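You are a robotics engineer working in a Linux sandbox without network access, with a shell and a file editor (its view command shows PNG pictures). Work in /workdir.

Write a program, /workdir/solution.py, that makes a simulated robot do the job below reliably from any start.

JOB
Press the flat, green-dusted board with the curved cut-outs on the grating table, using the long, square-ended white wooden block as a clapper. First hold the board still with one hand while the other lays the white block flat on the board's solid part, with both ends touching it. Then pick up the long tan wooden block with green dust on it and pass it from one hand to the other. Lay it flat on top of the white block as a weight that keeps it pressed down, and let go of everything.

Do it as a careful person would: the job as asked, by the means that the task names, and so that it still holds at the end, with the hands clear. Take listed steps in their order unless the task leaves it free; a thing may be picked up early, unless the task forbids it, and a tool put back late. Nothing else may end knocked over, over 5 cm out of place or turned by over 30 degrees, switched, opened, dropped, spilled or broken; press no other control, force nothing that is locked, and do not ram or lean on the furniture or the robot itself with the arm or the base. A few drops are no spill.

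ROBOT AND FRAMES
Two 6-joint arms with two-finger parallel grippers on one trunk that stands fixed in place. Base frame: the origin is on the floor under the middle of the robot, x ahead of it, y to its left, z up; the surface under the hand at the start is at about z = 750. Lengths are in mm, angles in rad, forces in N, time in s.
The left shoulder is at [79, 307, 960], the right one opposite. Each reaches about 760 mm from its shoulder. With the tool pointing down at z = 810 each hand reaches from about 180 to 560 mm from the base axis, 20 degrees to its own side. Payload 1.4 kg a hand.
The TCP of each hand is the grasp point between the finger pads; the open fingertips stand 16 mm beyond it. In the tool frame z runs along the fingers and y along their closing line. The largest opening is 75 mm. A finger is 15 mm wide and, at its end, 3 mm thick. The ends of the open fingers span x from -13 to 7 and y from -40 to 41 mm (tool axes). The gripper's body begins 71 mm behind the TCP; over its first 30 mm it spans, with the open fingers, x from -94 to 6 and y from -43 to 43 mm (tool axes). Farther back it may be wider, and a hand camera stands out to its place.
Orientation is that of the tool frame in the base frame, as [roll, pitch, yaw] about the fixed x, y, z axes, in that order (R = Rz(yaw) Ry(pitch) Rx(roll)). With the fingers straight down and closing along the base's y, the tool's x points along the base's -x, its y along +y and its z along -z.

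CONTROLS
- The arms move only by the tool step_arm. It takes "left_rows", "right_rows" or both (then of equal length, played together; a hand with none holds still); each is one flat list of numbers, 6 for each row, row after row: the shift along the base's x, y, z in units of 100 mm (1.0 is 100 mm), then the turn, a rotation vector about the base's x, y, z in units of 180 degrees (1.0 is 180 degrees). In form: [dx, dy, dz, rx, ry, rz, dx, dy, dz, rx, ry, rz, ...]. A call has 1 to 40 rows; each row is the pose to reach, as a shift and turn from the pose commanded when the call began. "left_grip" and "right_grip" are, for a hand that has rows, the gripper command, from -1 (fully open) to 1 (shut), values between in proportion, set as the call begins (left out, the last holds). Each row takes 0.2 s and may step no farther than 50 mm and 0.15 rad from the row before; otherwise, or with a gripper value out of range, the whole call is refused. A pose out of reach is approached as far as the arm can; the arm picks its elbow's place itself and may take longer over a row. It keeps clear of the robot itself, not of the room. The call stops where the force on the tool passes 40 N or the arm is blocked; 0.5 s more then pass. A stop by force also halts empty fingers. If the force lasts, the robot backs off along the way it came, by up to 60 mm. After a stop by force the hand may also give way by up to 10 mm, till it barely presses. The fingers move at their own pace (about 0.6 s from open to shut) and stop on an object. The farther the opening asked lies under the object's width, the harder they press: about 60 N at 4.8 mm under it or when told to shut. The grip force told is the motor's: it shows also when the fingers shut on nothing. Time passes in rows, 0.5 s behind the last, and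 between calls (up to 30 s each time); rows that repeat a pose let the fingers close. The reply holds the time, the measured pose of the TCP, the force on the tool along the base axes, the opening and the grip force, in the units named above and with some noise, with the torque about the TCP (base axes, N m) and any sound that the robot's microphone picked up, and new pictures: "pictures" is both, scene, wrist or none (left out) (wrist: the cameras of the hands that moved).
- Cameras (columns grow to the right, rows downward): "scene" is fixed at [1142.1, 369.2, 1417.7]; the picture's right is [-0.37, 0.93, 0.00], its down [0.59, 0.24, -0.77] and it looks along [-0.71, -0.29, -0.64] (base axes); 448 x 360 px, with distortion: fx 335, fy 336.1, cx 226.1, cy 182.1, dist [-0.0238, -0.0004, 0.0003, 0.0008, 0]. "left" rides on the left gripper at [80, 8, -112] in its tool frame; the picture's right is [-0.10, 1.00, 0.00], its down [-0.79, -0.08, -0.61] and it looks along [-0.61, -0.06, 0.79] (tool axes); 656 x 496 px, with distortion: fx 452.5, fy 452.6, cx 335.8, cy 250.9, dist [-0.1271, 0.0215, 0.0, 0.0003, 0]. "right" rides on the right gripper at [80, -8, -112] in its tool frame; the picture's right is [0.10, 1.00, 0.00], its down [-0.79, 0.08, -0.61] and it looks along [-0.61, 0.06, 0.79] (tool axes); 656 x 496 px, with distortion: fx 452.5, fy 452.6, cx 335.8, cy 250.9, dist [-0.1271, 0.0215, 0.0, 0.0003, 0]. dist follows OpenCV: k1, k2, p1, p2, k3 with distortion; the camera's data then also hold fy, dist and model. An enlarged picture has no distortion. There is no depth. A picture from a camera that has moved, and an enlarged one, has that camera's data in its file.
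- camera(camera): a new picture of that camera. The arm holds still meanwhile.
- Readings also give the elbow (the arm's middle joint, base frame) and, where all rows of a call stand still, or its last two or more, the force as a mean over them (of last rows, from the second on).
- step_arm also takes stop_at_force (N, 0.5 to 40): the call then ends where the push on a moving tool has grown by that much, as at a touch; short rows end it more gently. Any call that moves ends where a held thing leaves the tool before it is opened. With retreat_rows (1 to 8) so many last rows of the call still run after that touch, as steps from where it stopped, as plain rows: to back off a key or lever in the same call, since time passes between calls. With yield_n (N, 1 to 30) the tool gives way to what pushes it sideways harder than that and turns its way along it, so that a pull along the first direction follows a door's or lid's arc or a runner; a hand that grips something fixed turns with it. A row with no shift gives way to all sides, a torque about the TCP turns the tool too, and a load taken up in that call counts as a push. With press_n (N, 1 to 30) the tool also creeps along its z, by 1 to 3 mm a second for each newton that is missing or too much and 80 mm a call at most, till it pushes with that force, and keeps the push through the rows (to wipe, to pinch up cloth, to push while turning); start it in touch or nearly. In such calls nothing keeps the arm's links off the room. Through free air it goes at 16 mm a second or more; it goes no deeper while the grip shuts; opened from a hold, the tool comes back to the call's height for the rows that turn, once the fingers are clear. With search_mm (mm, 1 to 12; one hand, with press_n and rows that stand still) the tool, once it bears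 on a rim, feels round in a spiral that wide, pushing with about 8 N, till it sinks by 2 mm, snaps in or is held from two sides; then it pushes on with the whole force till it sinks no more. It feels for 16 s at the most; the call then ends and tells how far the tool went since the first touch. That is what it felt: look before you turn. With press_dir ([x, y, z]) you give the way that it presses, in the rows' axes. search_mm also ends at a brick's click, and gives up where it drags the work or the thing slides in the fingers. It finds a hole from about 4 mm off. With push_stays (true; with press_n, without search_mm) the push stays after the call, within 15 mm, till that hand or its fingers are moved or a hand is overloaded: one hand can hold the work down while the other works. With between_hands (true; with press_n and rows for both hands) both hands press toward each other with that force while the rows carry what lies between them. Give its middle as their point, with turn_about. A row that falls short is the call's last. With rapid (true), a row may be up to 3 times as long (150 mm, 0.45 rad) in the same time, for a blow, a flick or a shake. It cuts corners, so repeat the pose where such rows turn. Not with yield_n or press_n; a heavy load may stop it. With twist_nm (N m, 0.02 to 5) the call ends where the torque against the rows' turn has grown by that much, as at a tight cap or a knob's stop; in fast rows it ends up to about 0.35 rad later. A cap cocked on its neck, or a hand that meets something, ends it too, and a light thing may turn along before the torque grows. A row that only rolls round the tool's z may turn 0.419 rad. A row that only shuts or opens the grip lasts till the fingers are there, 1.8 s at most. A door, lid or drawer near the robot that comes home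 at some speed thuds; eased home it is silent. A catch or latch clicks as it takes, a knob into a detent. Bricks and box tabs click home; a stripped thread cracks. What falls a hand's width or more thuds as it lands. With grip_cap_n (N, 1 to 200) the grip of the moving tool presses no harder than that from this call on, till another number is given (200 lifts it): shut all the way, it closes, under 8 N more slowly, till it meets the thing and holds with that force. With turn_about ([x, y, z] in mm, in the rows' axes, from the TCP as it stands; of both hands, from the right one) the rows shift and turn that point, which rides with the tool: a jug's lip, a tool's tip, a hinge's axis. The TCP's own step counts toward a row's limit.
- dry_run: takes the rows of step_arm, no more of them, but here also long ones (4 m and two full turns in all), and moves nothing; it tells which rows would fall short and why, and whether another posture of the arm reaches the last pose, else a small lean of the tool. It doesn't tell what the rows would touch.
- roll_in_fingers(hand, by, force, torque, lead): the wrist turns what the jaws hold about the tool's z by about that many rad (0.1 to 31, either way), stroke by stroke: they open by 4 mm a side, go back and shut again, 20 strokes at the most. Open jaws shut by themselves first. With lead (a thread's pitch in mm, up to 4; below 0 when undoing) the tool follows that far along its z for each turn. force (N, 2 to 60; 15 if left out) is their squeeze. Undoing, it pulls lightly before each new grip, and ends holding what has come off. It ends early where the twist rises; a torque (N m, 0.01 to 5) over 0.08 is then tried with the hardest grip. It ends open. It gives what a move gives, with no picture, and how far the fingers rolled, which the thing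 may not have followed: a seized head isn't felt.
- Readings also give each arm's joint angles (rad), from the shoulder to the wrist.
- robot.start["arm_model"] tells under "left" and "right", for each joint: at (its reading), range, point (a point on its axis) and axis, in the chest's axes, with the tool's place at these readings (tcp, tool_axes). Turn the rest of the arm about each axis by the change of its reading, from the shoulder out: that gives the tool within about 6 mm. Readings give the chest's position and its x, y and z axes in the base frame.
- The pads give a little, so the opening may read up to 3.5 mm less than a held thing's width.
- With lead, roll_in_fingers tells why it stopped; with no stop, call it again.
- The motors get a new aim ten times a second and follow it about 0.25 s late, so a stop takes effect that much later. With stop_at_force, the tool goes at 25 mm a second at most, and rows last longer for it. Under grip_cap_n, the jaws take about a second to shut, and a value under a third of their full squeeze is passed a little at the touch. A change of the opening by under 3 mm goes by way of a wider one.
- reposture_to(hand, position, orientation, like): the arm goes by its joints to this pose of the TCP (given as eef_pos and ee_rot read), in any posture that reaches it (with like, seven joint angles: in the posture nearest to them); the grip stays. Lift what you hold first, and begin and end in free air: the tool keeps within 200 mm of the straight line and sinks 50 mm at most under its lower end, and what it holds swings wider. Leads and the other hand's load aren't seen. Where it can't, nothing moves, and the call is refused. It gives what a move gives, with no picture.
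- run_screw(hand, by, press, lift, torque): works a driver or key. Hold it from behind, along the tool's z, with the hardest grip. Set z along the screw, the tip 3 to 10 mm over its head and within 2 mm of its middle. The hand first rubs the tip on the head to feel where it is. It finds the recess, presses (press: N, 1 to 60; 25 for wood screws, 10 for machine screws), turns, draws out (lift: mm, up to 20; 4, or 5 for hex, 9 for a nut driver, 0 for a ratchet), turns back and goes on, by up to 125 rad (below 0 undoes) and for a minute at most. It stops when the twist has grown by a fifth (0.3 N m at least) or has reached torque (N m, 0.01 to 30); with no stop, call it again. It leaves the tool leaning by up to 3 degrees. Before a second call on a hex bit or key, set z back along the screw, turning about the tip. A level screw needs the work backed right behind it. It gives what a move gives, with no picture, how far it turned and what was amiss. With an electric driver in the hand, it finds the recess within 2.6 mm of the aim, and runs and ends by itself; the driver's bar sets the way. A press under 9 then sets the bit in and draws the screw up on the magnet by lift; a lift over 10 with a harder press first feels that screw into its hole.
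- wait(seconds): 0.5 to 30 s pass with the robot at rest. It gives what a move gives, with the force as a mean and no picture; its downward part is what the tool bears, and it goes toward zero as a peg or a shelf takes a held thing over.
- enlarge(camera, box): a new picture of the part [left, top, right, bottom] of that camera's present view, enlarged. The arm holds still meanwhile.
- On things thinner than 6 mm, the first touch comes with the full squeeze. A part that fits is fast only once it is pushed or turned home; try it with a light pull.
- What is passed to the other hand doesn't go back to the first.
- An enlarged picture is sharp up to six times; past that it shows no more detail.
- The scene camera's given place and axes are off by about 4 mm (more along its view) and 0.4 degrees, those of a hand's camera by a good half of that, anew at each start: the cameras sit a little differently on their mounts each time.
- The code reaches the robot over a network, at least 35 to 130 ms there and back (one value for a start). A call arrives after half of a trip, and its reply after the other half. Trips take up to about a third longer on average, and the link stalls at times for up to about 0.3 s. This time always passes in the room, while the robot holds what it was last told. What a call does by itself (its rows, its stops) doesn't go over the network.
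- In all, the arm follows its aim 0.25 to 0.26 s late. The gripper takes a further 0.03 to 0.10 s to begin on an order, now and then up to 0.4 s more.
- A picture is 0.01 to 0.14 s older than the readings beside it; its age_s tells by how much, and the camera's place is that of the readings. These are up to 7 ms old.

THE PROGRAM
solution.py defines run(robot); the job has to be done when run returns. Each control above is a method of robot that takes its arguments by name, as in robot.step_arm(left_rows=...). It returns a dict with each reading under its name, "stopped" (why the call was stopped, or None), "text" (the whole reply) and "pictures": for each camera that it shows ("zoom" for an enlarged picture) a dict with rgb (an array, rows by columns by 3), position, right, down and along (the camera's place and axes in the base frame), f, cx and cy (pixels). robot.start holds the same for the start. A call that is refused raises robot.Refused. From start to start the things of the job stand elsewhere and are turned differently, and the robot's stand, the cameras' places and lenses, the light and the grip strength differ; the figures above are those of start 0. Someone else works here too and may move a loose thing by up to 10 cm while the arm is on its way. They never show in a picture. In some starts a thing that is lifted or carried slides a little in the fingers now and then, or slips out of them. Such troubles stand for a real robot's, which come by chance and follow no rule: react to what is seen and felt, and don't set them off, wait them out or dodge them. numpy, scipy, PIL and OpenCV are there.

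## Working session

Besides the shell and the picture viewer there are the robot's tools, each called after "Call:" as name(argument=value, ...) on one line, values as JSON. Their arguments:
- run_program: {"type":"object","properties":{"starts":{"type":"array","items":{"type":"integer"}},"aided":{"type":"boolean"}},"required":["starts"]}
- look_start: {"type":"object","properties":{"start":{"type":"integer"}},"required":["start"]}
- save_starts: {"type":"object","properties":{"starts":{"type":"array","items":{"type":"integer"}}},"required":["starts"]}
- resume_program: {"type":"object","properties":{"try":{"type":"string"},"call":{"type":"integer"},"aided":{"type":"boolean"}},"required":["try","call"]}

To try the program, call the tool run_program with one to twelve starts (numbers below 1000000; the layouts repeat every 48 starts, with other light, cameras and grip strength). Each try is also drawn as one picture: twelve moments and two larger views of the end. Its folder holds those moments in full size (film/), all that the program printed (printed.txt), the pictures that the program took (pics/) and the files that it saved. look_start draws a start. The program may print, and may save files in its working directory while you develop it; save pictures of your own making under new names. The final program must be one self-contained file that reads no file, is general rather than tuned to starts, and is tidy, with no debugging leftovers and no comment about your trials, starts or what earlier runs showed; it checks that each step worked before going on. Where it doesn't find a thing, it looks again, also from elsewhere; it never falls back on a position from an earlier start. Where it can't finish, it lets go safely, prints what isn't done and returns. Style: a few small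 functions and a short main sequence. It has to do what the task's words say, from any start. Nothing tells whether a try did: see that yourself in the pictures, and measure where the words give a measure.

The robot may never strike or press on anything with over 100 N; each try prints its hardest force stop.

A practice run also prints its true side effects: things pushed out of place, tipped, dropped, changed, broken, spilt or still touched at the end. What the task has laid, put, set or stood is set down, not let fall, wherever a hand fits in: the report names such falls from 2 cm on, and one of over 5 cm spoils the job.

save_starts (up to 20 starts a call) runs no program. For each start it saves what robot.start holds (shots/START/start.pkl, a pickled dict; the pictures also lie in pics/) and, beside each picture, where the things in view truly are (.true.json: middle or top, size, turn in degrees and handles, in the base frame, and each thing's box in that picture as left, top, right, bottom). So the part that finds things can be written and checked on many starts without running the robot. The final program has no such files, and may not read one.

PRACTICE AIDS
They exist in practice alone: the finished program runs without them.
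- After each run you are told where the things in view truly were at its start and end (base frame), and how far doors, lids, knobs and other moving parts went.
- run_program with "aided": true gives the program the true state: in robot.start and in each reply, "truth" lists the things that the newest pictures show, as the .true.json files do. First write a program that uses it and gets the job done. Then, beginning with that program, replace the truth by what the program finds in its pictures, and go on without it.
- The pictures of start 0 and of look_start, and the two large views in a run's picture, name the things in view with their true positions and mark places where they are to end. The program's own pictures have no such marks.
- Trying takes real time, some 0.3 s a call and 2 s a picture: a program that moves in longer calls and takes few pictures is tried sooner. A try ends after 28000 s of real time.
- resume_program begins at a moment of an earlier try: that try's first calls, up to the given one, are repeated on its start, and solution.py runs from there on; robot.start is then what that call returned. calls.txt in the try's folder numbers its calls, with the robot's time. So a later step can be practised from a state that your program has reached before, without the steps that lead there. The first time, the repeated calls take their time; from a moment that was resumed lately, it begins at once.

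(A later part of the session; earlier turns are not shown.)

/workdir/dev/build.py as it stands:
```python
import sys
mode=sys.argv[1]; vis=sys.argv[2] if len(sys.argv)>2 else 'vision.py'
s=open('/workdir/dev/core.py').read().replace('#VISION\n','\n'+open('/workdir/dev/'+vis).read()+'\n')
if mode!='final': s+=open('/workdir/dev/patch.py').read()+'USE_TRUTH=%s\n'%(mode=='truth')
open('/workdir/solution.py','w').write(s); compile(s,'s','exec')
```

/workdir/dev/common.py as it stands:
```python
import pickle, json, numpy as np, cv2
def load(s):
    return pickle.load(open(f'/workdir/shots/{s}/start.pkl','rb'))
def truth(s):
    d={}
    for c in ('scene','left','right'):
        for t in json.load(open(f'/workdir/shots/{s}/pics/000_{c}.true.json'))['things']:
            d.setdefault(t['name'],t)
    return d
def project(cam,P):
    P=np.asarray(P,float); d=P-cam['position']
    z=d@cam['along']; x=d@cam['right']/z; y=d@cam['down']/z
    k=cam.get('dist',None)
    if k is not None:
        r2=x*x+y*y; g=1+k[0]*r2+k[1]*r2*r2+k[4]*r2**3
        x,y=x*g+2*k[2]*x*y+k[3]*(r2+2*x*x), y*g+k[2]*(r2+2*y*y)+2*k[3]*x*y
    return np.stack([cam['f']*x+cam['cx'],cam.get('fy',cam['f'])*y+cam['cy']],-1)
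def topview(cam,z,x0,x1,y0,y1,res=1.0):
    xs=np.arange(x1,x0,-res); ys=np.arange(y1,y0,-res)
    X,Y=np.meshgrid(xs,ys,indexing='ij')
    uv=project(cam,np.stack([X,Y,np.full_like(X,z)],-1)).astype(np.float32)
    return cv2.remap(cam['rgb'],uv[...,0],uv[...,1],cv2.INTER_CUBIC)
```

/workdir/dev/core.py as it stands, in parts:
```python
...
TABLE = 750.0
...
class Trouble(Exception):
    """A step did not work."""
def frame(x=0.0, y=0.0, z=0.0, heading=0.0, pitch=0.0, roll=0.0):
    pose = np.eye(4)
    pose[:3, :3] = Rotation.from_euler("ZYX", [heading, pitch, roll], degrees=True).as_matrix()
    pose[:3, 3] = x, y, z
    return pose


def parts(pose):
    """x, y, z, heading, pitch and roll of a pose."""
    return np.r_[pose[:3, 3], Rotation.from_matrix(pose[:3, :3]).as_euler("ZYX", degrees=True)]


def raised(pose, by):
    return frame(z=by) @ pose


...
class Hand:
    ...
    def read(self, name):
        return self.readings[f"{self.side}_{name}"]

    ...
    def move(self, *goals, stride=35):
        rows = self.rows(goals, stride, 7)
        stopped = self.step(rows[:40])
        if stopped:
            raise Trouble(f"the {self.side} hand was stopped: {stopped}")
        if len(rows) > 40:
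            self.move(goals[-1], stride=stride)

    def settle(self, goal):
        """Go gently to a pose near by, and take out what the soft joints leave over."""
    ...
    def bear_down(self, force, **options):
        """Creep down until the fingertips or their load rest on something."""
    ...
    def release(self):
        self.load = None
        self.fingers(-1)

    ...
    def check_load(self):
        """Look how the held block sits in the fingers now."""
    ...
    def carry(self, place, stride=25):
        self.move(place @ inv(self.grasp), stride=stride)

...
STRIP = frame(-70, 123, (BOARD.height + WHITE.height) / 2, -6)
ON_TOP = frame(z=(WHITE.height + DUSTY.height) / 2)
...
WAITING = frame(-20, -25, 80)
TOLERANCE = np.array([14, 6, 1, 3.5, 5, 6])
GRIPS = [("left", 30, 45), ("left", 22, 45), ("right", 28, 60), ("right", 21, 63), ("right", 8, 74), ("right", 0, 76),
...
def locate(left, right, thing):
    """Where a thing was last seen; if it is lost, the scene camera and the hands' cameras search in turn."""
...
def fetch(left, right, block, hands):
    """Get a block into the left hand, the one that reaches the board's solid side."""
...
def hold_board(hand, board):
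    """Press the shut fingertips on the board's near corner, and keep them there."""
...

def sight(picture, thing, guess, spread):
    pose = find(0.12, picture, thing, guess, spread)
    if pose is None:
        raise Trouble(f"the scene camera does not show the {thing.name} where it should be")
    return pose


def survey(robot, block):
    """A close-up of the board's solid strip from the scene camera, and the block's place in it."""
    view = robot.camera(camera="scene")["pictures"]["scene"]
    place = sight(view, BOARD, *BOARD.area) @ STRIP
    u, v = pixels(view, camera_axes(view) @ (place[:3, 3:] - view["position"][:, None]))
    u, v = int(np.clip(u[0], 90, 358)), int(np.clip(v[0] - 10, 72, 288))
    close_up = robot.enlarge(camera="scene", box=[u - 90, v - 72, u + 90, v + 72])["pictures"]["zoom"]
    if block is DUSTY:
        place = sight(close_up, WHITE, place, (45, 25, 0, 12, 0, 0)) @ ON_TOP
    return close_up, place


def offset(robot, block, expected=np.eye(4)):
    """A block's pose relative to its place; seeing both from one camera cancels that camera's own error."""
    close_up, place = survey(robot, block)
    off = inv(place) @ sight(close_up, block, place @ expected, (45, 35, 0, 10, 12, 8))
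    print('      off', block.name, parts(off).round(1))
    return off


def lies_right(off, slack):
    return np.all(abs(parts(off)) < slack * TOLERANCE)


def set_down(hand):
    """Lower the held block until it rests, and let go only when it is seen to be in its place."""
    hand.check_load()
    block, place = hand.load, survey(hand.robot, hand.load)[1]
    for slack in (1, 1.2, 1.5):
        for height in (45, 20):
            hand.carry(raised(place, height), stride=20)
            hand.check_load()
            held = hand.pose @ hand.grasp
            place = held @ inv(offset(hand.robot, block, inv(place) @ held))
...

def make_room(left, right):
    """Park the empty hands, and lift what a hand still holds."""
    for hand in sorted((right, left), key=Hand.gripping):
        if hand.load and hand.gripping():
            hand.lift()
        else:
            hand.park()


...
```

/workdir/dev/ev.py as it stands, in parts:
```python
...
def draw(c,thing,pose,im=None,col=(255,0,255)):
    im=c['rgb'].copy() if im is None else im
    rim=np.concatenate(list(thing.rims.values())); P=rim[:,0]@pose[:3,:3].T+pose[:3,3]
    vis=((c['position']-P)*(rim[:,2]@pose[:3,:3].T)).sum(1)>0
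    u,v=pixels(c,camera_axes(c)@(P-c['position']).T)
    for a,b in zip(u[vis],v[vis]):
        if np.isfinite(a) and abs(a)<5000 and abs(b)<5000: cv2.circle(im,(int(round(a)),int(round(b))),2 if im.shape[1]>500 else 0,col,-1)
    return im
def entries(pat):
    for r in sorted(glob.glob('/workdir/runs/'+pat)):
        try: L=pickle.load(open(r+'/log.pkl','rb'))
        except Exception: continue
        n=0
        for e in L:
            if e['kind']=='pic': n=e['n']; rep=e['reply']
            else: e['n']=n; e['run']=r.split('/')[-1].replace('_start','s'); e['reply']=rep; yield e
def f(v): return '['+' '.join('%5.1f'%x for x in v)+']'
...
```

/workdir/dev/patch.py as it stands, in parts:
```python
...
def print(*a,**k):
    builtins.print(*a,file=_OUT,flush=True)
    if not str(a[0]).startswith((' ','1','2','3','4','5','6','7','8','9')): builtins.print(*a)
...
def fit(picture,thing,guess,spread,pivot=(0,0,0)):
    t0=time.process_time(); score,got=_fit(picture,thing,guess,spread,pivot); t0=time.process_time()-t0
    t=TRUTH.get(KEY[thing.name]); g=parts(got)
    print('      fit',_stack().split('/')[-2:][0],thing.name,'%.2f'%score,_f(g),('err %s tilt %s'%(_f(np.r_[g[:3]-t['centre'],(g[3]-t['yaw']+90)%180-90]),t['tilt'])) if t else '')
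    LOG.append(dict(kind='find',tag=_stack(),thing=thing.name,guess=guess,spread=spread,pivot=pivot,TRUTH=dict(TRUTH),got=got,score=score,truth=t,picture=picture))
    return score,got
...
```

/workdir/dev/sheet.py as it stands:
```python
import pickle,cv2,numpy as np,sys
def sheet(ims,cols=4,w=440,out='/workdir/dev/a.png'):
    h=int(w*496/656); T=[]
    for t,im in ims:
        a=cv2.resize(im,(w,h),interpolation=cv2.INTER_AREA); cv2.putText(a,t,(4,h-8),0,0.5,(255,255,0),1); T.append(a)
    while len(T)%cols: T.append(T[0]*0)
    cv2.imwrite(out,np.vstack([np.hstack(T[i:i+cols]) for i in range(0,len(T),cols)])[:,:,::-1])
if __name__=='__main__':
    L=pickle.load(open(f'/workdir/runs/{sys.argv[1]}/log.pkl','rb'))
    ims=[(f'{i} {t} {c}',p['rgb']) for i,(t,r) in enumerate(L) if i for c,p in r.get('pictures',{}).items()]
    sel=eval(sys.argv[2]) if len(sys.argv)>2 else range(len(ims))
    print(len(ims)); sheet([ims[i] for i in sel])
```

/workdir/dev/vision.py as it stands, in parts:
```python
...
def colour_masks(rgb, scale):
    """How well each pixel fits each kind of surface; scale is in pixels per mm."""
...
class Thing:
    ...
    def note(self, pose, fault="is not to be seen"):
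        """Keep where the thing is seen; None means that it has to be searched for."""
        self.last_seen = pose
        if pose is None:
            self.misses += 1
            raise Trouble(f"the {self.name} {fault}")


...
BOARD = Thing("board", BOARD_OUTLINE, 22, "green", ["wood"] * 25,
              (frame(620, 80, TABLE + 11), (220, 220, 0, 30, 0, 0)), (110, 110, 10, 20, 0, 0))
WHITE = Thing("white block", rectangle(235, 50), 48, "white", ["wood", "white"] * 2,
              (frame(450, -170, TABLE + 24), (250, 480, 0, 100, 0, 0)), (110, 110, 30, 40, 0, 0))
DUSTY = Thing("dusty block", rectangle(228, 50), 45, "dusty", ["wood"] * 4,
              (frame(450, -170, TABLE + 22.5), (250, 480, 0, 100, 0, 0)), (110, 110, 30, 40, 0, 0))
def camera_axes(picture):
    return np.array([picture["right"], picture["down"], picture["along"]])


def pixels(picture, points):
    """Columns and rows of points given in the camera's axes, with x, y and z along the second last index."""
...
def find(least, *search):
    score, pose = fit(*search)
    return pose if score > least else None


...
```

View /workdir/dev/a.png

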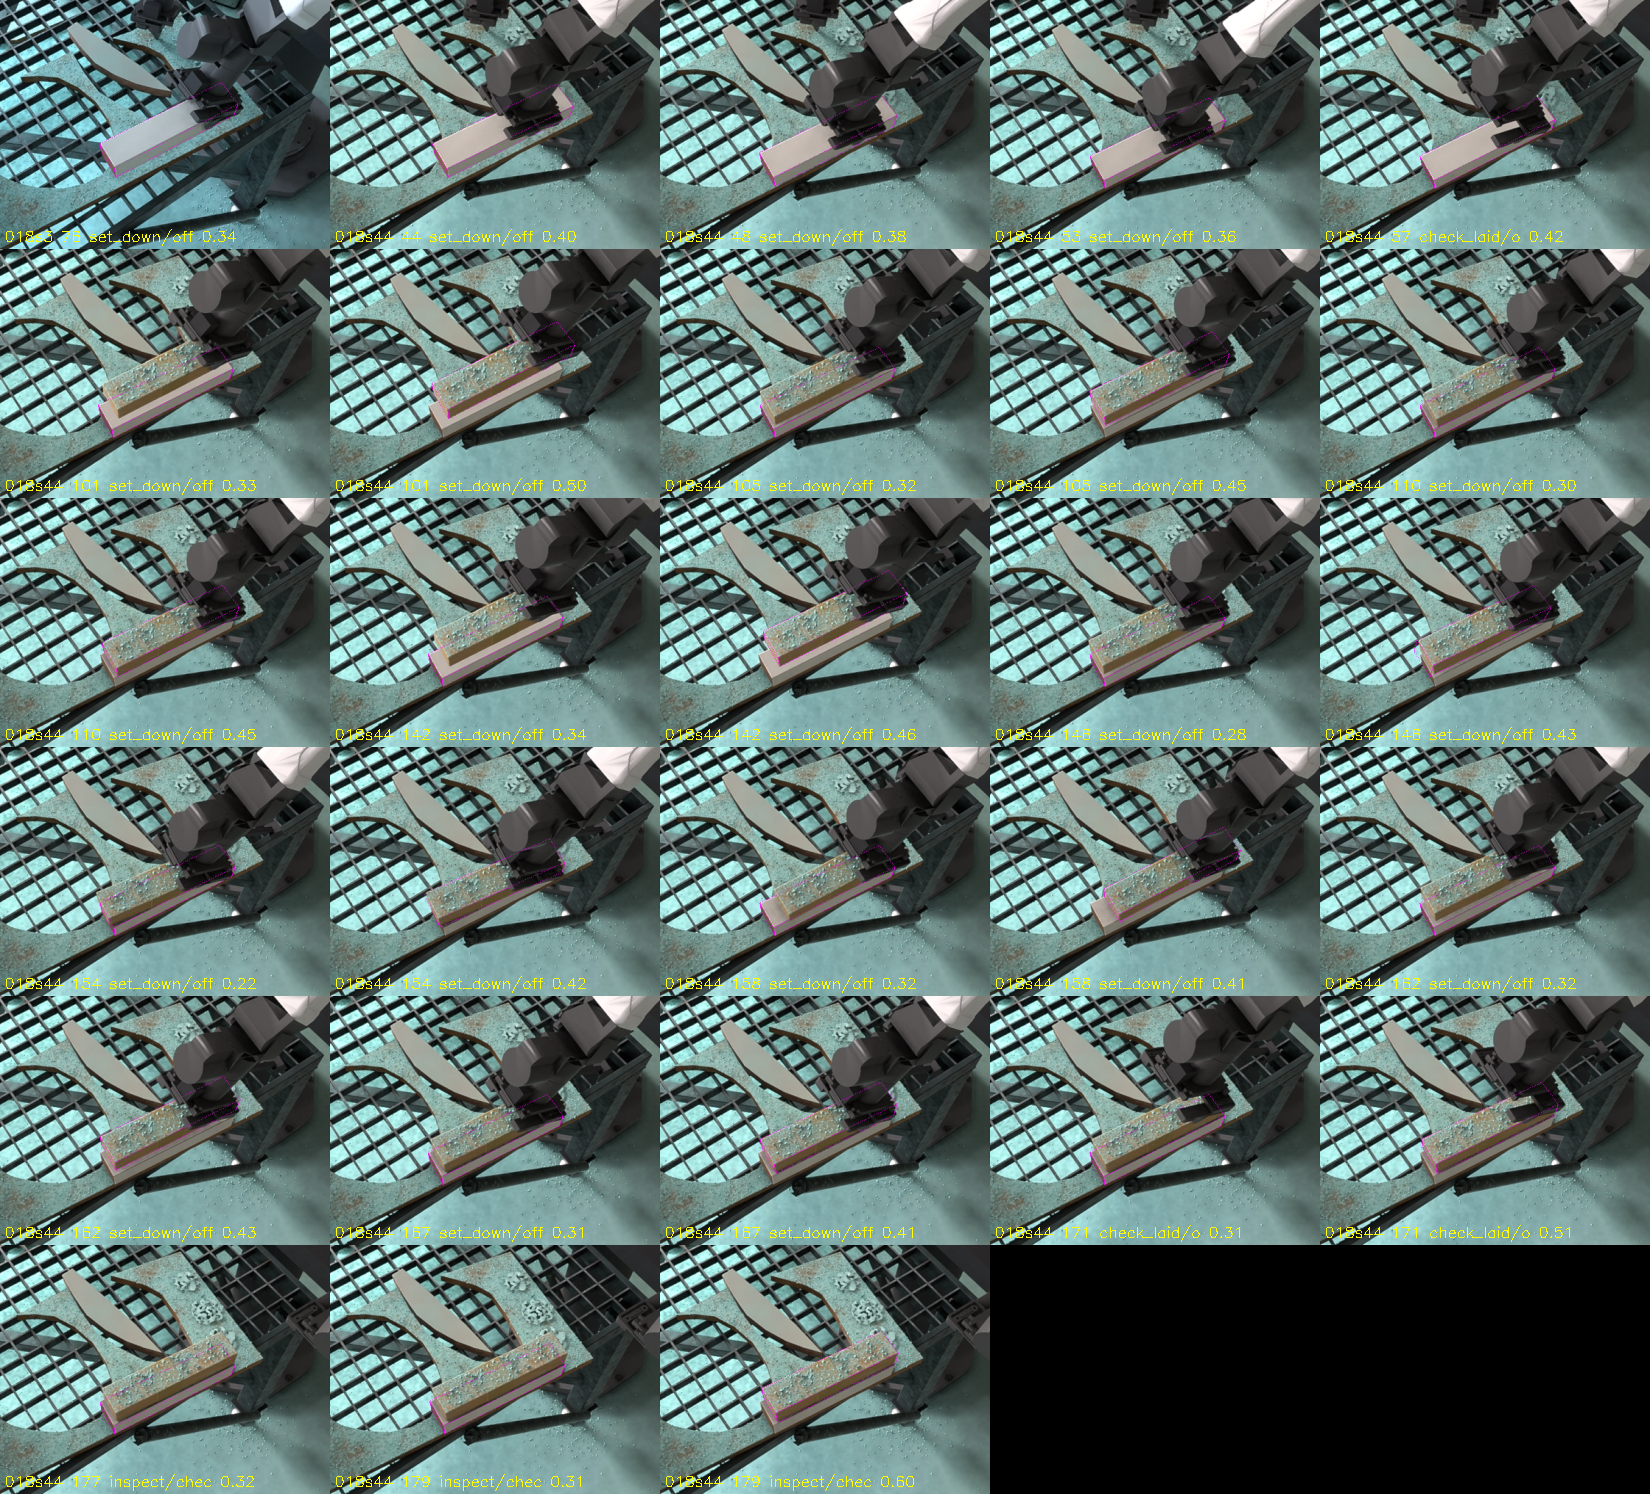

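```bash
cd /workdir/dev; python3 - <<'E'
from ev import *
from common import load,truth
out=[]
for s in range(48):
    c=load(s)['pictures']['scene']; t=truth(s)['routed offcut']; p=frame(*t['centre'],t['yaw']-180)@STRIP
    d=(inv(p)@np.r_[c['position'],1])[:3]; u,v=pixels(c,camera_axes(c)@(p[:3,3:]-c['position'][:,None]))
    out.append('%2d along/z %.2f across/z %.2f dist %4.0f uv %3.0f %3.0f'%(s,d[0]/d[2],d[1]/d[2],norm(d),u[0],v[0]))
for i in range(0,48,2): print(out[i],' | ',out[i+1])
for e in entries('018_*'):
    if e['tag'].startswith('set_down') and e['thing']=='dusty block' and e['run'] in ('018s22','018s44'):
        t=e['truth']; p=parts(e['got']); print(e['run'],e['n'],e['tag'][9:15],f(p[:3]-t['centre']),'%.1f'%((p[3]-t['yaw']+90)%180-90),f(p[4:]),t['tilt'],'%.2f'%e['score'],t['centre'])
E
cat ../runs/018_start22/trace.txt | grep -B8 -A3 Trouble | cut -c1-330
```

```text
 0 along/z 1.06 across/z 0.39 dist  936 uv 261 195  |   1 along/z 0.98 across/z 0.55 dist 1275 uv 241 210
 2 along/z 0.44 across/z 0.48 dist  943 uv 235 221  |   3 along/z 0.25 across/z 0.39 dist  989 uv 233 236
 4 along/z 1.16 across/z -0.38 dist 1428 uv 303 194  |   5 along/z 0.80 across/z 0.51 dist 1284 uv 231 213
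 6 along/z 0.90 across/z 0.55 dist  942 uv 218 199  |   7 along/z 1.36 across/z -0.24 dist 1021 uv 302 188
 8 along/z 0.04 across/z 0.70 dist  907 uv 235 274  |   9 along/z 0.59 across/z 0.53 dist  922 uv 237 214
10 along/z 0.78 across/z 0.81 dist  910 uv 207 204  |  11 along/z 0.63 across/z 0.76 dist  887 uv 250 221
12 along/z 0.26 across/z -0.87 dist 1166 uv 281 140  |  13 along/z 1.17 across/z -0.26 dist 1445 uv 308 204
14 along/z 0.75 across/z -0.04 dist 1363 uv 303 204  |  15 along/z 0.96 across/z 0.05 dist 1026 uv 302 197
16 along/z 0.69 across/z 0.86 dist  859 uv 252 217  |  17 along/z 0.71 across/z 0.16 dist 1013 uv 274 200
18 along/z 0.74 across/z 0.57 dist  924 uv 219 206  |  19 along/z 1.00 across/z -0.38 dist 1100 uv 314 191
20 along/z 0.56 across/z -0.61 dist 1537 uv 294 183  |  21 along/z 0.28 across/z -0.96 dist 1201 uv 294 149
22 along/z 1.24 across/z 0.32 dist 1739 uv 259 201  |  23 along/z 0.87 across/z 0.52 dist  954 uv 228 204
24 along/z 0.26 across/z 0.43 dist  981 uv 233 233  |  25 along/z 0.97 across/z -0.08 dist 1027 uv 289 195
26 along/z 0.12 across/z -0.90 dist 1170 uv 274 116  |  27 along/z 0.47 across/z 0.65 dist  974 uv 244 227
28 along/z 0.84 across/z -0.20 dist 1042 uv 298 195  |  29 along/z 0.92 across/z -0.24 dist 1090 uv 304 197
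30 along/z 0.99 across/z 0.47 dist  929 uv 246 198  |  31 along/z 0.80 across/z 0.65 dist  902 uv 234 205
32 along/z 0.39 across/z 0.43 dist  948 uv 238 221  |  33 along/z 0.98 across/z 0.42 dist  973 uv 251 199
34 along/z 0.61 across/z 0.69 dist 1272 uv 214 221  |  35 along/z 0.74 across/z 0.09 dist 1015 uv 287 198
36 along/z 1.06 across/z 0.36 dist  934 uv 238 197  |  37 along/z 0.73 across/z 0.69 dist  913 uv 217 207
38 along/z 1.32 across/z 0.01 dist 1370 uv 292 193  |  39 along/z 0.75 across/z 0.12 dist  985 uv 282 201
40 along/z 0.73 across/z 0.35 dist  992 uv 240 204  |  41 along/z 0.65 across/z 0.86 dist  906 uv 202 207
42 along/z 0.54 across/z 0.38 dist  956 uv 243 213  |  43 along/z 0.66 across/z 0.06 dist 1011 uv 285 202
44 along/z 0.22 across/z 0.32 dist  972 uv 237 235  |  45 along/z 0.88 across/z -0.17 dist 1074 uv 321 188
46 along/z 1.45 across/z -0.19 dist 1062 uv 321 192  |  47 along/z 0.76 across/z 0.84 dist 1271 uv 210 218
018s22 130 check_ [  6.4   5.5  -2.2] -0.6 [  3.5   1.7] 4 0.78 [440.0, 125.0, 907.0]
018s22 134 check_ [  6.5   4.7  -3.3] -0.4 [ -1.0  -0.2] 0 0.77 [469.0, 155.0, 901.0]
018s22 136 offset [ -5.0   1.6  -2.5] -0.0 [  0.3  -0.3] 0 0.55 [469.0, 155.0, 900.0]
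018s22 138 check_ [  6.7   4.2  -2.9] 0.0 [ -0.7   0.3] 0 0.78 [479.0, 156.0, 861.0]
018s22 140 offset [ -4.2   1.8  -3.3] 0.4 [  0.3   0.9] 0 0.53 [479.0, 156.0, 861.0]
018s22 147 offset [ 27.8  -0.7  -0.5] 3.5 [ -9.5  -0.1] 1 0.49 [477.0, 156.0, 843.0]
018s22 149 check_ [  5.7   4.1  -3.8] 0.2 [ 10.1  -1.7] 11 0.82 [446.0, 161.0, 875.0]
018s22 151 offset [ -6.2   1.2  -4.3] 0.5 [ 10.9  -1.0] 11 0.54 [446.0, 161.0, 875.0]
018s22 153 check_ [  6.1   3.6  -2.5] 0.1 [ -1.6  -0.9] 1 0.79 [483.0, 155.0, 877.0]
018s22 155 offset [ -6.4   1.9  -3.5] -0.2 [  0.2  -0.0] 1 0.54 [483.0, 155.0, 877.0]
018s22 160 offset [ -1.9   2.5  -0.5] 0.6 [  0.1   0.6] 1 0.47 [478.0, 156.0, 843.0]
018s44 95 check_ [  4.9  -0.6  -1.6] -0.4 [  5.3   1.3] 6 0.78 [495.0, 211.0, 904.0]
018s44 99 check_ [  5.7  -0.4  -2.0] -0.6 [ -0.2  -0.6] 0 0.75 [526.0, 239.0, 897.0]
018s44 101 offset [ -2.2   3.4  -2.1] -0.4 [ -0.3   0.3] 0 0.50 [526.0, 239.0, 897.0]
018s44 103 check_ [  5.6  -0.7  -2.2] -0.1 [ -0.5  -0.7] 1 0.76 [533.0, 236.0, 866.0]
018s44 105 offset [ -2.7   3.8  -1.3] -0.1 [  0.1   0.5] 1 0.45 [534.0, 236.0, 865.0]
018s44 110 offset [ -2.3   4.5  -0.5] -0.2 [  0.2   1.0] 1 0.45 [530.0, 235.0, 843.0]
018s44 136 check_ [  4.8  -2.6  -1.5] -0.3 [ -0.6  -0.0] 0 0.72 [509.0, 220.0, 927.0]
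018s44 140 check_ [  4.8  -0.6  -1.7] -0.0 [ -0.2   0.5] 0 0.75 [524.0, 239.0, 896.0]
018s44 142 offset [ -3.1   2.7  -1.6] -0.3 [  1.2   0.8] 0 0.46 [524.0, 240.0, 896.0]
018s44 144 check_ [  6.0  -0.6  -1.9] -0.2 [ -1.5  -0.2] 1 0.76 [536.0, 236.0, 866.0]
018s44 146 offset [  6.2   2.3  -1.1] 3.0 [-10.9   0.3] 1 0.43 [536.0, 236.0, 865.0]
018s44 154 offset [ -1.2   3.4  -0.5] -1.4 [  5.5   0.7] 2 0.42 [541.0, 236.0, 843.0]
018s44 156 check_ [  5.1  -2.1  -0.8] -0.2 [  0.6  -3.5] 4 0.71 [512.0, 241.0, 852.0]
018s44 158 offset [ -1.1   5.6   5.6] 0.0 [  0.7  -1.9] 4 0.41 [512.0, 241.0, 852.0]
018s44 160 check_ [  5.1  -2.3  -1.8] 0.0 [ -1.0  -2.7] 2 0.70 [532.0, 234.0, 864.0]
018s44 162 offset [ -2.2   4.9   4.4] -0.1 [  0.1  -0.8] 2 0.43 [532.0, 234.0, 864.0]
018s44 167 offset [ -2.6   4.8  -0.5] -0.7 [  0.8   2.3] 1 0.41 [529.0, 233.0, 843.0]
      fit pick dusty block 0.85 [242.5 -432.8 774.0 53.6 0.0 0.0] err [0.5 -9.8 2.0 0.6] tilt 0
 87 140.8 pick/settle R p[206.5 -482.9 826.0] F[0.0 1.3 2.0] w74.9 0 
      tilt [1.6 3.6 1.6] 183
      fit pick dusty block 0.78 [241.7 -434.2 772.7 53.5 0.0 0.0] err [-0.3 -11.2 0.7 0.5] tilt 0
 89 146.0 pick/settle R p[206.6 -482.4 796.9] F[-0.1 -0.6 2.3] w74.9 0 ["right hand out of reach, approached as far as the arm can: row 4 (row 4: the arm would meet the robot's body; short by 12.0 mm and 0.0 rad)"]
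 90 146.8 pick/settle R p[206.6 -482.4 796.9] F[0.2 0.1 2.0] w74.9 0 ["right hand out of reach, approached as far as the arm can: row 1 (row 1: the arm would meet the robot's body; short by 7.0 mm and 0.0 rad)"]
 91 147.7 pick/settle R p[206.6 -482.3 796.9] F[0.7 0.6 1.9] w74.9 0 ["right hand out of reach, approached as far as the arm can: row 1 (row 1: the arm would meet the robot's body; short by 6.0 mm and 0.0 rad)"]
 92 148.5 pick/settle R p[206.6 -482.3 796.8] F[0.3 -0.4 1.3] w74.9 0 ["right hand out of reach, approached as far as the arm can: row 1 (row 1: the arm would meet the robot's body; short by 7.0 mm and 0.0 rad)"]
Trouble: the right hand does not get to its place.
 93 149.5 make_room/park/move R p[203.8 -482.9 807.7] F[1.0 0.5 -1.7] w74.9 0 ['right hand out of reach, approached as far as the arm can: row 2 (row 2: joint 6 at its end (1 is at the shoulder); short by 18.0 mm and 0.0 rad)']
 94 151.9 make_room/park/move R p[317.8 -382.3 992.8] F[-6.1 -0.1 -2.9] w74.9 0 
 95 152.9 make_room/park/move L p[316.3 379.9 992.0] F[-2.3 0.0 -1.5] w74.9 0 
```

```bash
cd /workdir/dev; cat > t10.py <<'E'
from ev import *
rng=np.random.default_rng(1); seen=set(); ims=[]
for e in entries(sys.argv[1]):
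    c=e['picture']
    if 'dist' in c or (e['run'],e['n']) in seen: continue
    seen.add((e['run'],e['n']))
    if len(seen)%2: continue
    t=e['TRUTH']['routed offcut']; g=frame(*t['centre'],(t['yaw']+90)%180-90)
    sc,p=fit(c,BOARD,g@frame(*rng.uniform(-30,30,2),0,rng.uniform(-4,4)),(50,50,0,8,0,0))
    print(e['run'],e['n'],e['tag'][:14].ljust(14),'%.2f'%sc,f((parts(p)-parts(g))[[0,1,3]]), '%.2f'%(c['f']/norm(c['position']-g[:3,3])))
    if not ims or ims[-1][0]!=e['run']: ims.append((e['run'],draw(c,BOARD,p))); ims.append((e['run'],np.dstack([(colour_masks(c['rgb'],0.8)[k]*255).astype(np.uint8) for k in ('wood','green','white')])))
sheet(ims,4,420)
E
python3 t10.py '018_*'
```

```text
018s22 66 set_down/offse 0.62 [ -3.4   4.7  -0.5] 0.67
018s22 75 check_laid/off 0.60 [ -3.0   4.6  -0.5] 0.67
018s22 132 set_down/surve 0.57 [ -2.8   4.7  -0.6] 0.67
018s22 140 set_down/offse 0.58 [ -3.2   4.7  -0.5] 0.67
018s22 151 set_down/offse 0.57 [ -2.8   4.6  -0.5] 0.67
018s22 160 set_down/offse 0.58 [ -3.2   4.6  -0.5] 0.67
018s22 170 inspect/check_ 0.58 [ -3.2   4.6  -0.5] 0.67
018s3 76 set_down/offse 0.51 [  3.9   6.0  -0.4] 0.72
018s34 67 set_down/offse 0.49 [ -6.0   4.2  -0.6] 0.81
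018s34 77 check_laid/off 0.43 [ -6.7   3.9  -0.8] 0.81
018s34 117 set_down/surve 0.39 [ -6.8   4.9  -0.7] 0.81
018s34 125 set_down/offse 0.39 [ -6.6   4.8  -0.8] 0.81
018s34 136 check_laid/off 0.42 [ -6.6   4.8  -0.8] 0.81
018s34 144 inspect/check_ 0.44 [ -6.4   4.7  -0.8] 0.81
018s44 48 set_down/offse 0.50 [ -3.5   5.6  -0.6] 0.73
018s44 57 check_laid/off 0.48 [ -3.5   5.7  -0.6] 0.73
018s44 97 set_down/surve 0.49 [ -3.8   6.6  -0.7] 0.73
018s44 105 set_down/offse 0.49 [ -3.7   6.6  -0.6] 0.73
018s44 134 survey         0.49 [ -3.7   6.7  -0.7] 0.73
018s44 142 set_down/offse 0.48 [ -3.3   6.5  -0.8] 0.73
018s44 154 set_down/offse 0.50 [ -3.6   6.8  -0.7] 0.73
018s44 162 set_down/offse 0.49 [ -3.6   6.7  -0.6] 0.73
018s44 171 check_laid/off 0.47 [ -3.7   6.7  -0.7] 0.73
018s44 179 inspect/check_ 0.56 [ -3.8   6.7  -0.7] 0.73
```

View /workdir/dev/a.png

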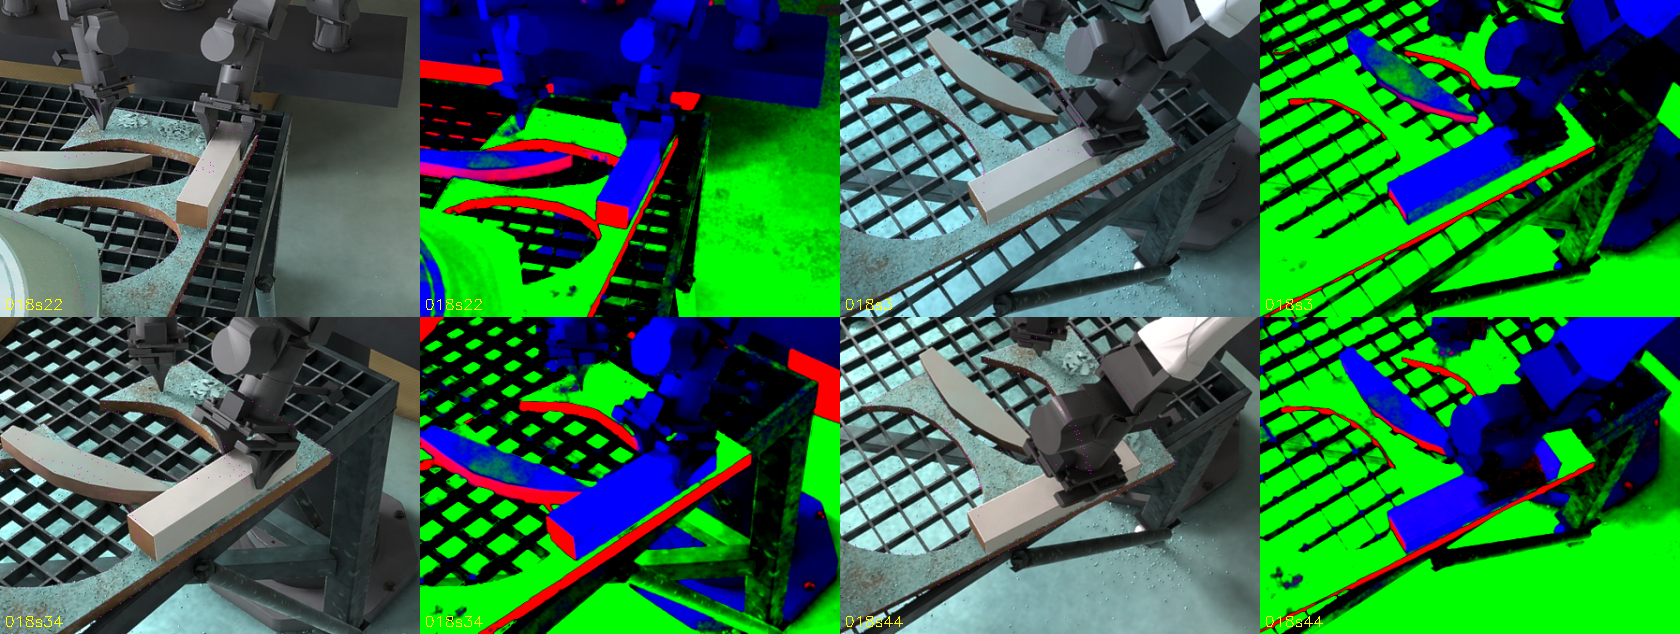

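```bash
cd /workdir/dev; python3 - <<'E'
s=open('core.py').read()
a=s.index('def sight'); b=s.index('def make_room')
s=s[:a]+'''def sight(picture, thing, guess, spread):
    """A thing's pose in a close-up from the scene camera, which cannot tell height or tilt."""
    pose = find(0.18, picture, thing, guess, (spread, spread, 0, 10, 0, 0))
    if pose is None:
        thing.note(None, "is not where the scene camera should show it")
    return pose


def survey(robot, block):
    """A close-up of the board's solid strip from the scene camera, and the block's place in it."""
    x, y, _, heading, *_ = parts(BOARD.last_seen)
    board, view = frame(x, y, TABLE + BOARD.height / 2, heading), robot.start["pictures"]["scene"]
    u, v = pixels(view, camera_axes(view) @ ((board @ STRIP)[:3, 3:] - view["position"][:, None]))
    u, v = int(np.clip(u[0], 90, 358)), int(np.clip(v[0] - 10, 72, 288))
    close_up = robot.enlarge(camera="scene", box=[u - 90, v - 72, u + 90, v + 72])["pictures"]["zoom"]
    place = sight(close_up, BOARD, board, 55) @ STRIP
    return close_up, place if block is WHITE else sight(close_up, WHITE, place, 35) @ ON_TOP


def offset(robot, block, expected):
    """A block's pose relative to its place; seeing both in one picture cancels the camera's own error."""
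    close_up, place = survey(robot, block)
    off = inv(place) @ sight(close_up, block, place @ expected, 40)
    print('      off', block.name, parts(off).round(1))
    return off


def lies_right(off, slack):
    return np.all(abs(parts(off)) < slack * TOLERANCE)


def take_aim(hand, place, resting=False):
    """The held block's offset from its place, and that place anew, as the hand's own readings would give it."""
    hand.check_load()
    held = hand.pose @ hand.grasp
    off = offset(hand.robot, hand.load, inv(raised(place, resting * (held - place)[2, 3])) @ held)
    return off, held @ inv(off)


def set_down(hand):
    """Lower the held block until it rests, and let go only when it is seen to be in its place."""
    hand.check_load()
    block, place = hand.load, survey(hand.robot, hand.load)[1]
    for slack in (1, 1.2, 1.5):
        for height in (45, 20):
            hand.carry(raised(place, height), stride=20)
            _, place = take_aim(hand, place)
        hand.settle(place @ frame(-6, 0, 10) @ inv(hand.grasp))
        hand.bear_down(4)
        off, place = take_aim(hand, place, resting=True)
        if lies_right(off, slack):
            block.last_seen = place
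            hand.release()
            return hand.move(raised(hand.pose, 80), stride=15)
    raise Trouble(f"the {block.name} does not come to rest in its place")


def check_laid(robot, block):
    if not lies_right(offset(robot, block, frame()), 2):
        raise Trouble(f"the {block.name} does not lie in its place")


def lay_clapper(left, right):
    """lay the white block on the board while the board is held"""
    board = locate(left, right, BOARD)
    fetch(left, right, WHITE, (left, right))
    left.carry(survey(left.robot, WHITE)[1] @ WAITING)
    hold_board(right, board)
    set_down(left)
    check_laid(left.robot, WHITE)


def lay_weight(left, right):
    """pass the dusty block between the hands and lay it on the white block"""
    locate(left, right, BOARD)
    fetch(left, right, DUSTY, (right,))
    left.carry(survey(left.robot, DUSTY)[1] @ WAITING)
    set_down(left)
    check_laid(left.robot, DUSTY)


def inspect(left, right):
    """leave both blocks stacked on the board, with the hands clear"""
    locate(left, right, BOARD)
    check_laid(left.robot, WHITE)
    check_laid(left.robot, DUSTY)


'''+s[b:]
s=s.replace("TOLERANCE = np.array([14, 6, 1, 3.5, 5, 6])","TOLERANCE = np.array([14, 6, 6, 3.5, 4.5, 6])")
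open('core.py','w').write(s)
E
python3 build.py vision; cat > t11.py <<'E'
from ev import *
seen=set()
for e in entries(sys.argv[1]):
    c=e['picture']
    if 'dist' in c or (e['run'],e['n']) in seen: continue
    seen.add((e['run'],e['n']))
    T=e['TRUTH']; t=T['routed offcut']; g=frame(*t['centre'],(t['yaw']+90)%180-90)
    place=fit(c,BOARD,g,(20,20,0,3,0,0))[1]@STRIP
    if e['tag'].startswith('check_laid') and e['thing']=='white block' or e['tag'].startswith(('survey','set_down/surv')):
      for th,pl,n in ((WHITE,place,'white wooden block'),(DUSTY,place@ON_TOP,'dusty wooden block')):
        if norm(T[n]['centre']-pl[:3,3])>45:
            sc,p=fit(c,th,pl,(40,40,0,10,0,0)); print(e['run'],e['n'],e['tag'][:12],th.name,'false %.2f'%sc,f(parts(inv(pl)@p)[[0,1,3]]),f(T[n]['centre']-pl[:3,3]))
E
python3 t11.py '018_*'
```

```text
018s22 75 check_laid/o dusty block false 0.16 [ 40.0  27.7   0.1] [-220.3 -581.3 -70.5]
018s22 128 survey dusty block false 0.15 [ 39.9  27.9   0.1] [-90.4 -257.2  35.5]
018s22 132 set_down/sur dusty block false 0.16 [ 40.0  27.7   0.1] [-22.5 -33.4  64.5]
018s34 77 check_laid/o dusty block false 0.09 [ 29.7  17.2   6.8] [-132.0 -566.9 -70.5]
018s34 113 survey dusty block false 0.08 [ 29.2  17.2   4.4] [-188.1 -327.6  28.5]
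018s34 117 set_down/sur dusty block false 0.13 [ 29.5  20.3   5.7] [-37.8 -20.8  60.5]
018s44 57 check_laid/o dusty block false 0.25 [  3.5  25.9   0.4] [-79.8 -569.6 -70.5]
018s44 93 survey dusty block false 0.25 [  3.5  25.8   0.3] [-163.7 -328.6  37.5]
018s44 97 set_down/sur dusty block false 0.25 [  3.5  26.1   0.2] [-40.7 -26.4  62.5]
018s44 138 set_down/sur dusty block false 0.25 [  3.7  25.8   0.3] [-26.7 -17.6  84.5]
```

Call:
run_program(starts=[3,12,21,26,8,46], aided=true)

```text
start 3: the program ran to its end; ended at 243 s after 146 calls; force stops 0; side effects: none; picture: runs/019_start3/film.png
truly, at the start (base frame, mm): routed offcut middle [584.0, 4.0, 761.0], turned -180.0 degrees; white wooden block middle [360.0, -259.0, 774.0], turned 0.0 degrees; dusty wooden block middle [269.0, -438.0, 772.0], turned 75.0 degrees; thin wooden sliver middle [476.0, -93.0, 764.0], turned 180.0 degrees
truly, at the end (base frame, mm): routed offcut middle [584.0, 4.0, 761.0], turned -180.0 degrees; white wooden block middle [512.0, 133.0, 796.0], turned 173.0 degrees; dusty wooden block middle [517.0, 138.0, 842.0], turned -5.0 degrees; wood file middle [484.0, -701.0, 765.0], turned -81.0 degrees; thin wooden sliver middle [476.0, -93.0, 764.0], turned 180.0 degrees; white foam scrap middle [563.0, -631.0, 764.0], turned -168.0 degrees
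white block right [ 302. -259.  778.   -1.  -21.    0.]
Trouble: the white block is not where it was expected.
white block right [ 358. -267.  779.   -0.  -28.    0.]
dusty block right [ 293. -372.  776. -105.  -28.    0.]

start 12: the program ran to its end; ended at 197 s after 110 calls; force stops 0; side effects: none; picture: runs/019_start12/film.png
truly, at the start (base frame, mm): routed offcut middle [626.0, 107.0, 761.0], turned 180.0 degrees; white wooden block middle [398.0, -135.0, 774.0], turned 10.0 degrees; dusty wooden block middle [445.0, -301.0, 772.0], turned -139.0 degrees; thin wooden sliver middle [495.0, 40.0, 764.0], turned 180.0 degrees
truly, at the end (base frame, mm): routed offcut middle [626.0, 107.0, 761.0], turned 180.0 degrees; white wooden block middle [550.0, 231.0, 796.0], turned -5.0 degrees; dusty wooden block middle [550.0, 230.0, 842.0], turned -5.0 degrees; wood file middle [546.0, -598.0, 765.0], turned -81.0 degrees; medium hex key middle [465.0, -680.0, 754.0], turned -174.0 degrees; steel rule middle [369.0, -722.0, 751.0], turned 94.0 degrees; thin wooden sliver middle [492.0, 52.0, 764.0], turned 178.0 degrees
white block left [ 359. -141.  778.   10.  -30.    0.]
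dusty block right [ 404. -337.  776.   41.  -28.    0.]

start 21: the program ran to its end; ended at 207 s after 121 calls; force stops 0; side effects: none; picture: runs/019_start21/film.png
truly, at the start (base frame, mm): routed offcut middle [670.0, 157.0, 761.0], turned 180.0 degrees; white wooden block middle [363.0, -103.0, 774.0], turned 167.0 degrees; dusty wooden block middle [418.0, -304.0, 772.0], turned -145.0 degrees; thin wooden sliver middle [545.0, 105.0, 764.0], turned 180.0 degrees
truly, at the end (base frame, mm): routed offcut middle [669.0, 157.0, 761.0], turned 180.0 degrees; white wooden block middle [599.0, 278.0, 796.0], turned 171.0 degrees; dusty wooden block middle [602.0, 274.0, 842.0], turned -8.0 degrees; wood file middle [569.0, -548.0, 765.0], turned -81.0 degrees; medium hex key middle [488.0, -630.0, 754.0], turned -174.0 degrees; steel rule middle [392.0, -672.0, 751.0], turned 94.0 degrees; white foam scrap middle [648.0, -478.0, 764.0], turned -168.0 degrees; thin wooden sliver middle [545.0, 105.0, 764.0], turned 180.0 degrees
white block left [318. -92. 778. -12. -30.   0.]
solution.py:139: RuntimeWarning: divide by zero encountered in divide
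  gain = np.maximum(reach * picture["f"] / points[:, 2], 1.5).astype(np.float32) / length
dusty block right [ 370. -337.  776.   37.  -28.    0.]

start 26: the program ran to its end; ended at 203 s after 116 calls; force stops 0; side effects: none; picture: runs/019_start26/film.png
truly, at the start (base frame, mm): routed offcut middle [634.0, 120.0, 761.0], turned 180.0 degrees; white wooden block middle [397.0, -132.0, 774.0], turned 14.0 degrees; dusty wooden block middle [469.0, -284.0, 772.0], turned -147.0 degrees; thin wooden sliver middle [526.0, 78.0, 764.0], turned 180.0 degrees
truly, at the end (base frame, mm): routed offcut middle [634.0, 120.0, 761.0], turned 180.0 degrees; white wooden block middle [561.0, 247.0, 796.0], turned -8.0 degrees; dusty wooden block middle [559.0, 248.0, 842.0], turned -7.0 degrees; wood file middle [534.0, -585.0, 765.0], turned -81.0 degrees; medium hex key middle [453.0, -667.0, 754.0], turned -174.0 degrees; white foam scrap middle [613.0, -515.0, 764.0], turned -168.0 degrees; steel rule middle [357.0, -709.0, 751.0], turned 94.0 degrees; thin wooden sliver middle [526.0, 78.0, 764.0], turned 180.0 degrees
white block left [ 356. -136.  778.   14.  -30.   -0.]
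dusty block right [ 421. -311.  776.   34.  -28.    0.]

start 8: the program ran to its end; ended at 237 s after 142 calls; force stops 0; side effects: none; picture: runs/019_start8/film.png
truly, at the start (base frame, mm): routed offcut middle [620.0, 57.0, 761.0], turned 180.0 degrees; white wooden block middle [372.0, -214.0, 774.0], turned 3.0 degrees; dusty wooden block middle [531.0, -338.0, 772.0], turned 1.0 degrees; thin wooden sliver middle [495.0, 5.0, 764.0], turned 180.0 degrees
truly, at the end (base frame, mm): routed offcut middle [620.0, 57.0, 761.0], turned 180.0 degrees; white wooden block middle [554.0, 179.0, 796.0], turned 171.0 degrees; dusty wooden block middle [552.0, 177.0, 842.0], turned 170.0 degrees; wood file middle [520.0, -648.0, 765.0], turned -81.0 degrees; white foam scrap middle [599.0, -578.0, 764.0], turned -168.0 degrees; medium hex key middle [439.0, -730.0, 754.0], turned -174.0 degrees
white block right [ 315. -233.  778.    3.  -28.    0.]
dusty block right [ 476. -352.  776.    1.  -28.    0.]

start 46: the program ran to its end; ended at 223 s after 131 calls; force stops 0; side effects: none; picture: runs/019_start46/film.png
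truly, at the start (base frame, mm): routed offcut middle [634.0, 63.0, 761.0], turned 180.0 degrees; white wooden block middle [499.0, -190.0, 774.0], turned 176.0 degrees; dusty wooden block middle [437.0, -373.0, 772.0], turned -71.0 degrees; thin wooden sliver middle [526.0, 21.0, 764.0], turned 180.0 degrees
truly, at the end (base frame, mm): routed offcut middle [633.0, 63.0, 761.0], turned 180.0 degrees; white wooden block middle [569.0, 191.0, 796.0], turned -7.0 degrees; dusty wooden block middle [573.0, 189.0, 842.0], turned 173.0 degrees; wood file middle [534.0, -642.0, 765.0], turned -81.0 degrees; white foam scrap middle [613.0, -572.0, 764.0], turned -168.0 degrees
white block right [ 429. -198.  778.   -4.  -28.   -0.]
dusty block right [ 404. -330.  776.  -70.  -28.    0.]
```

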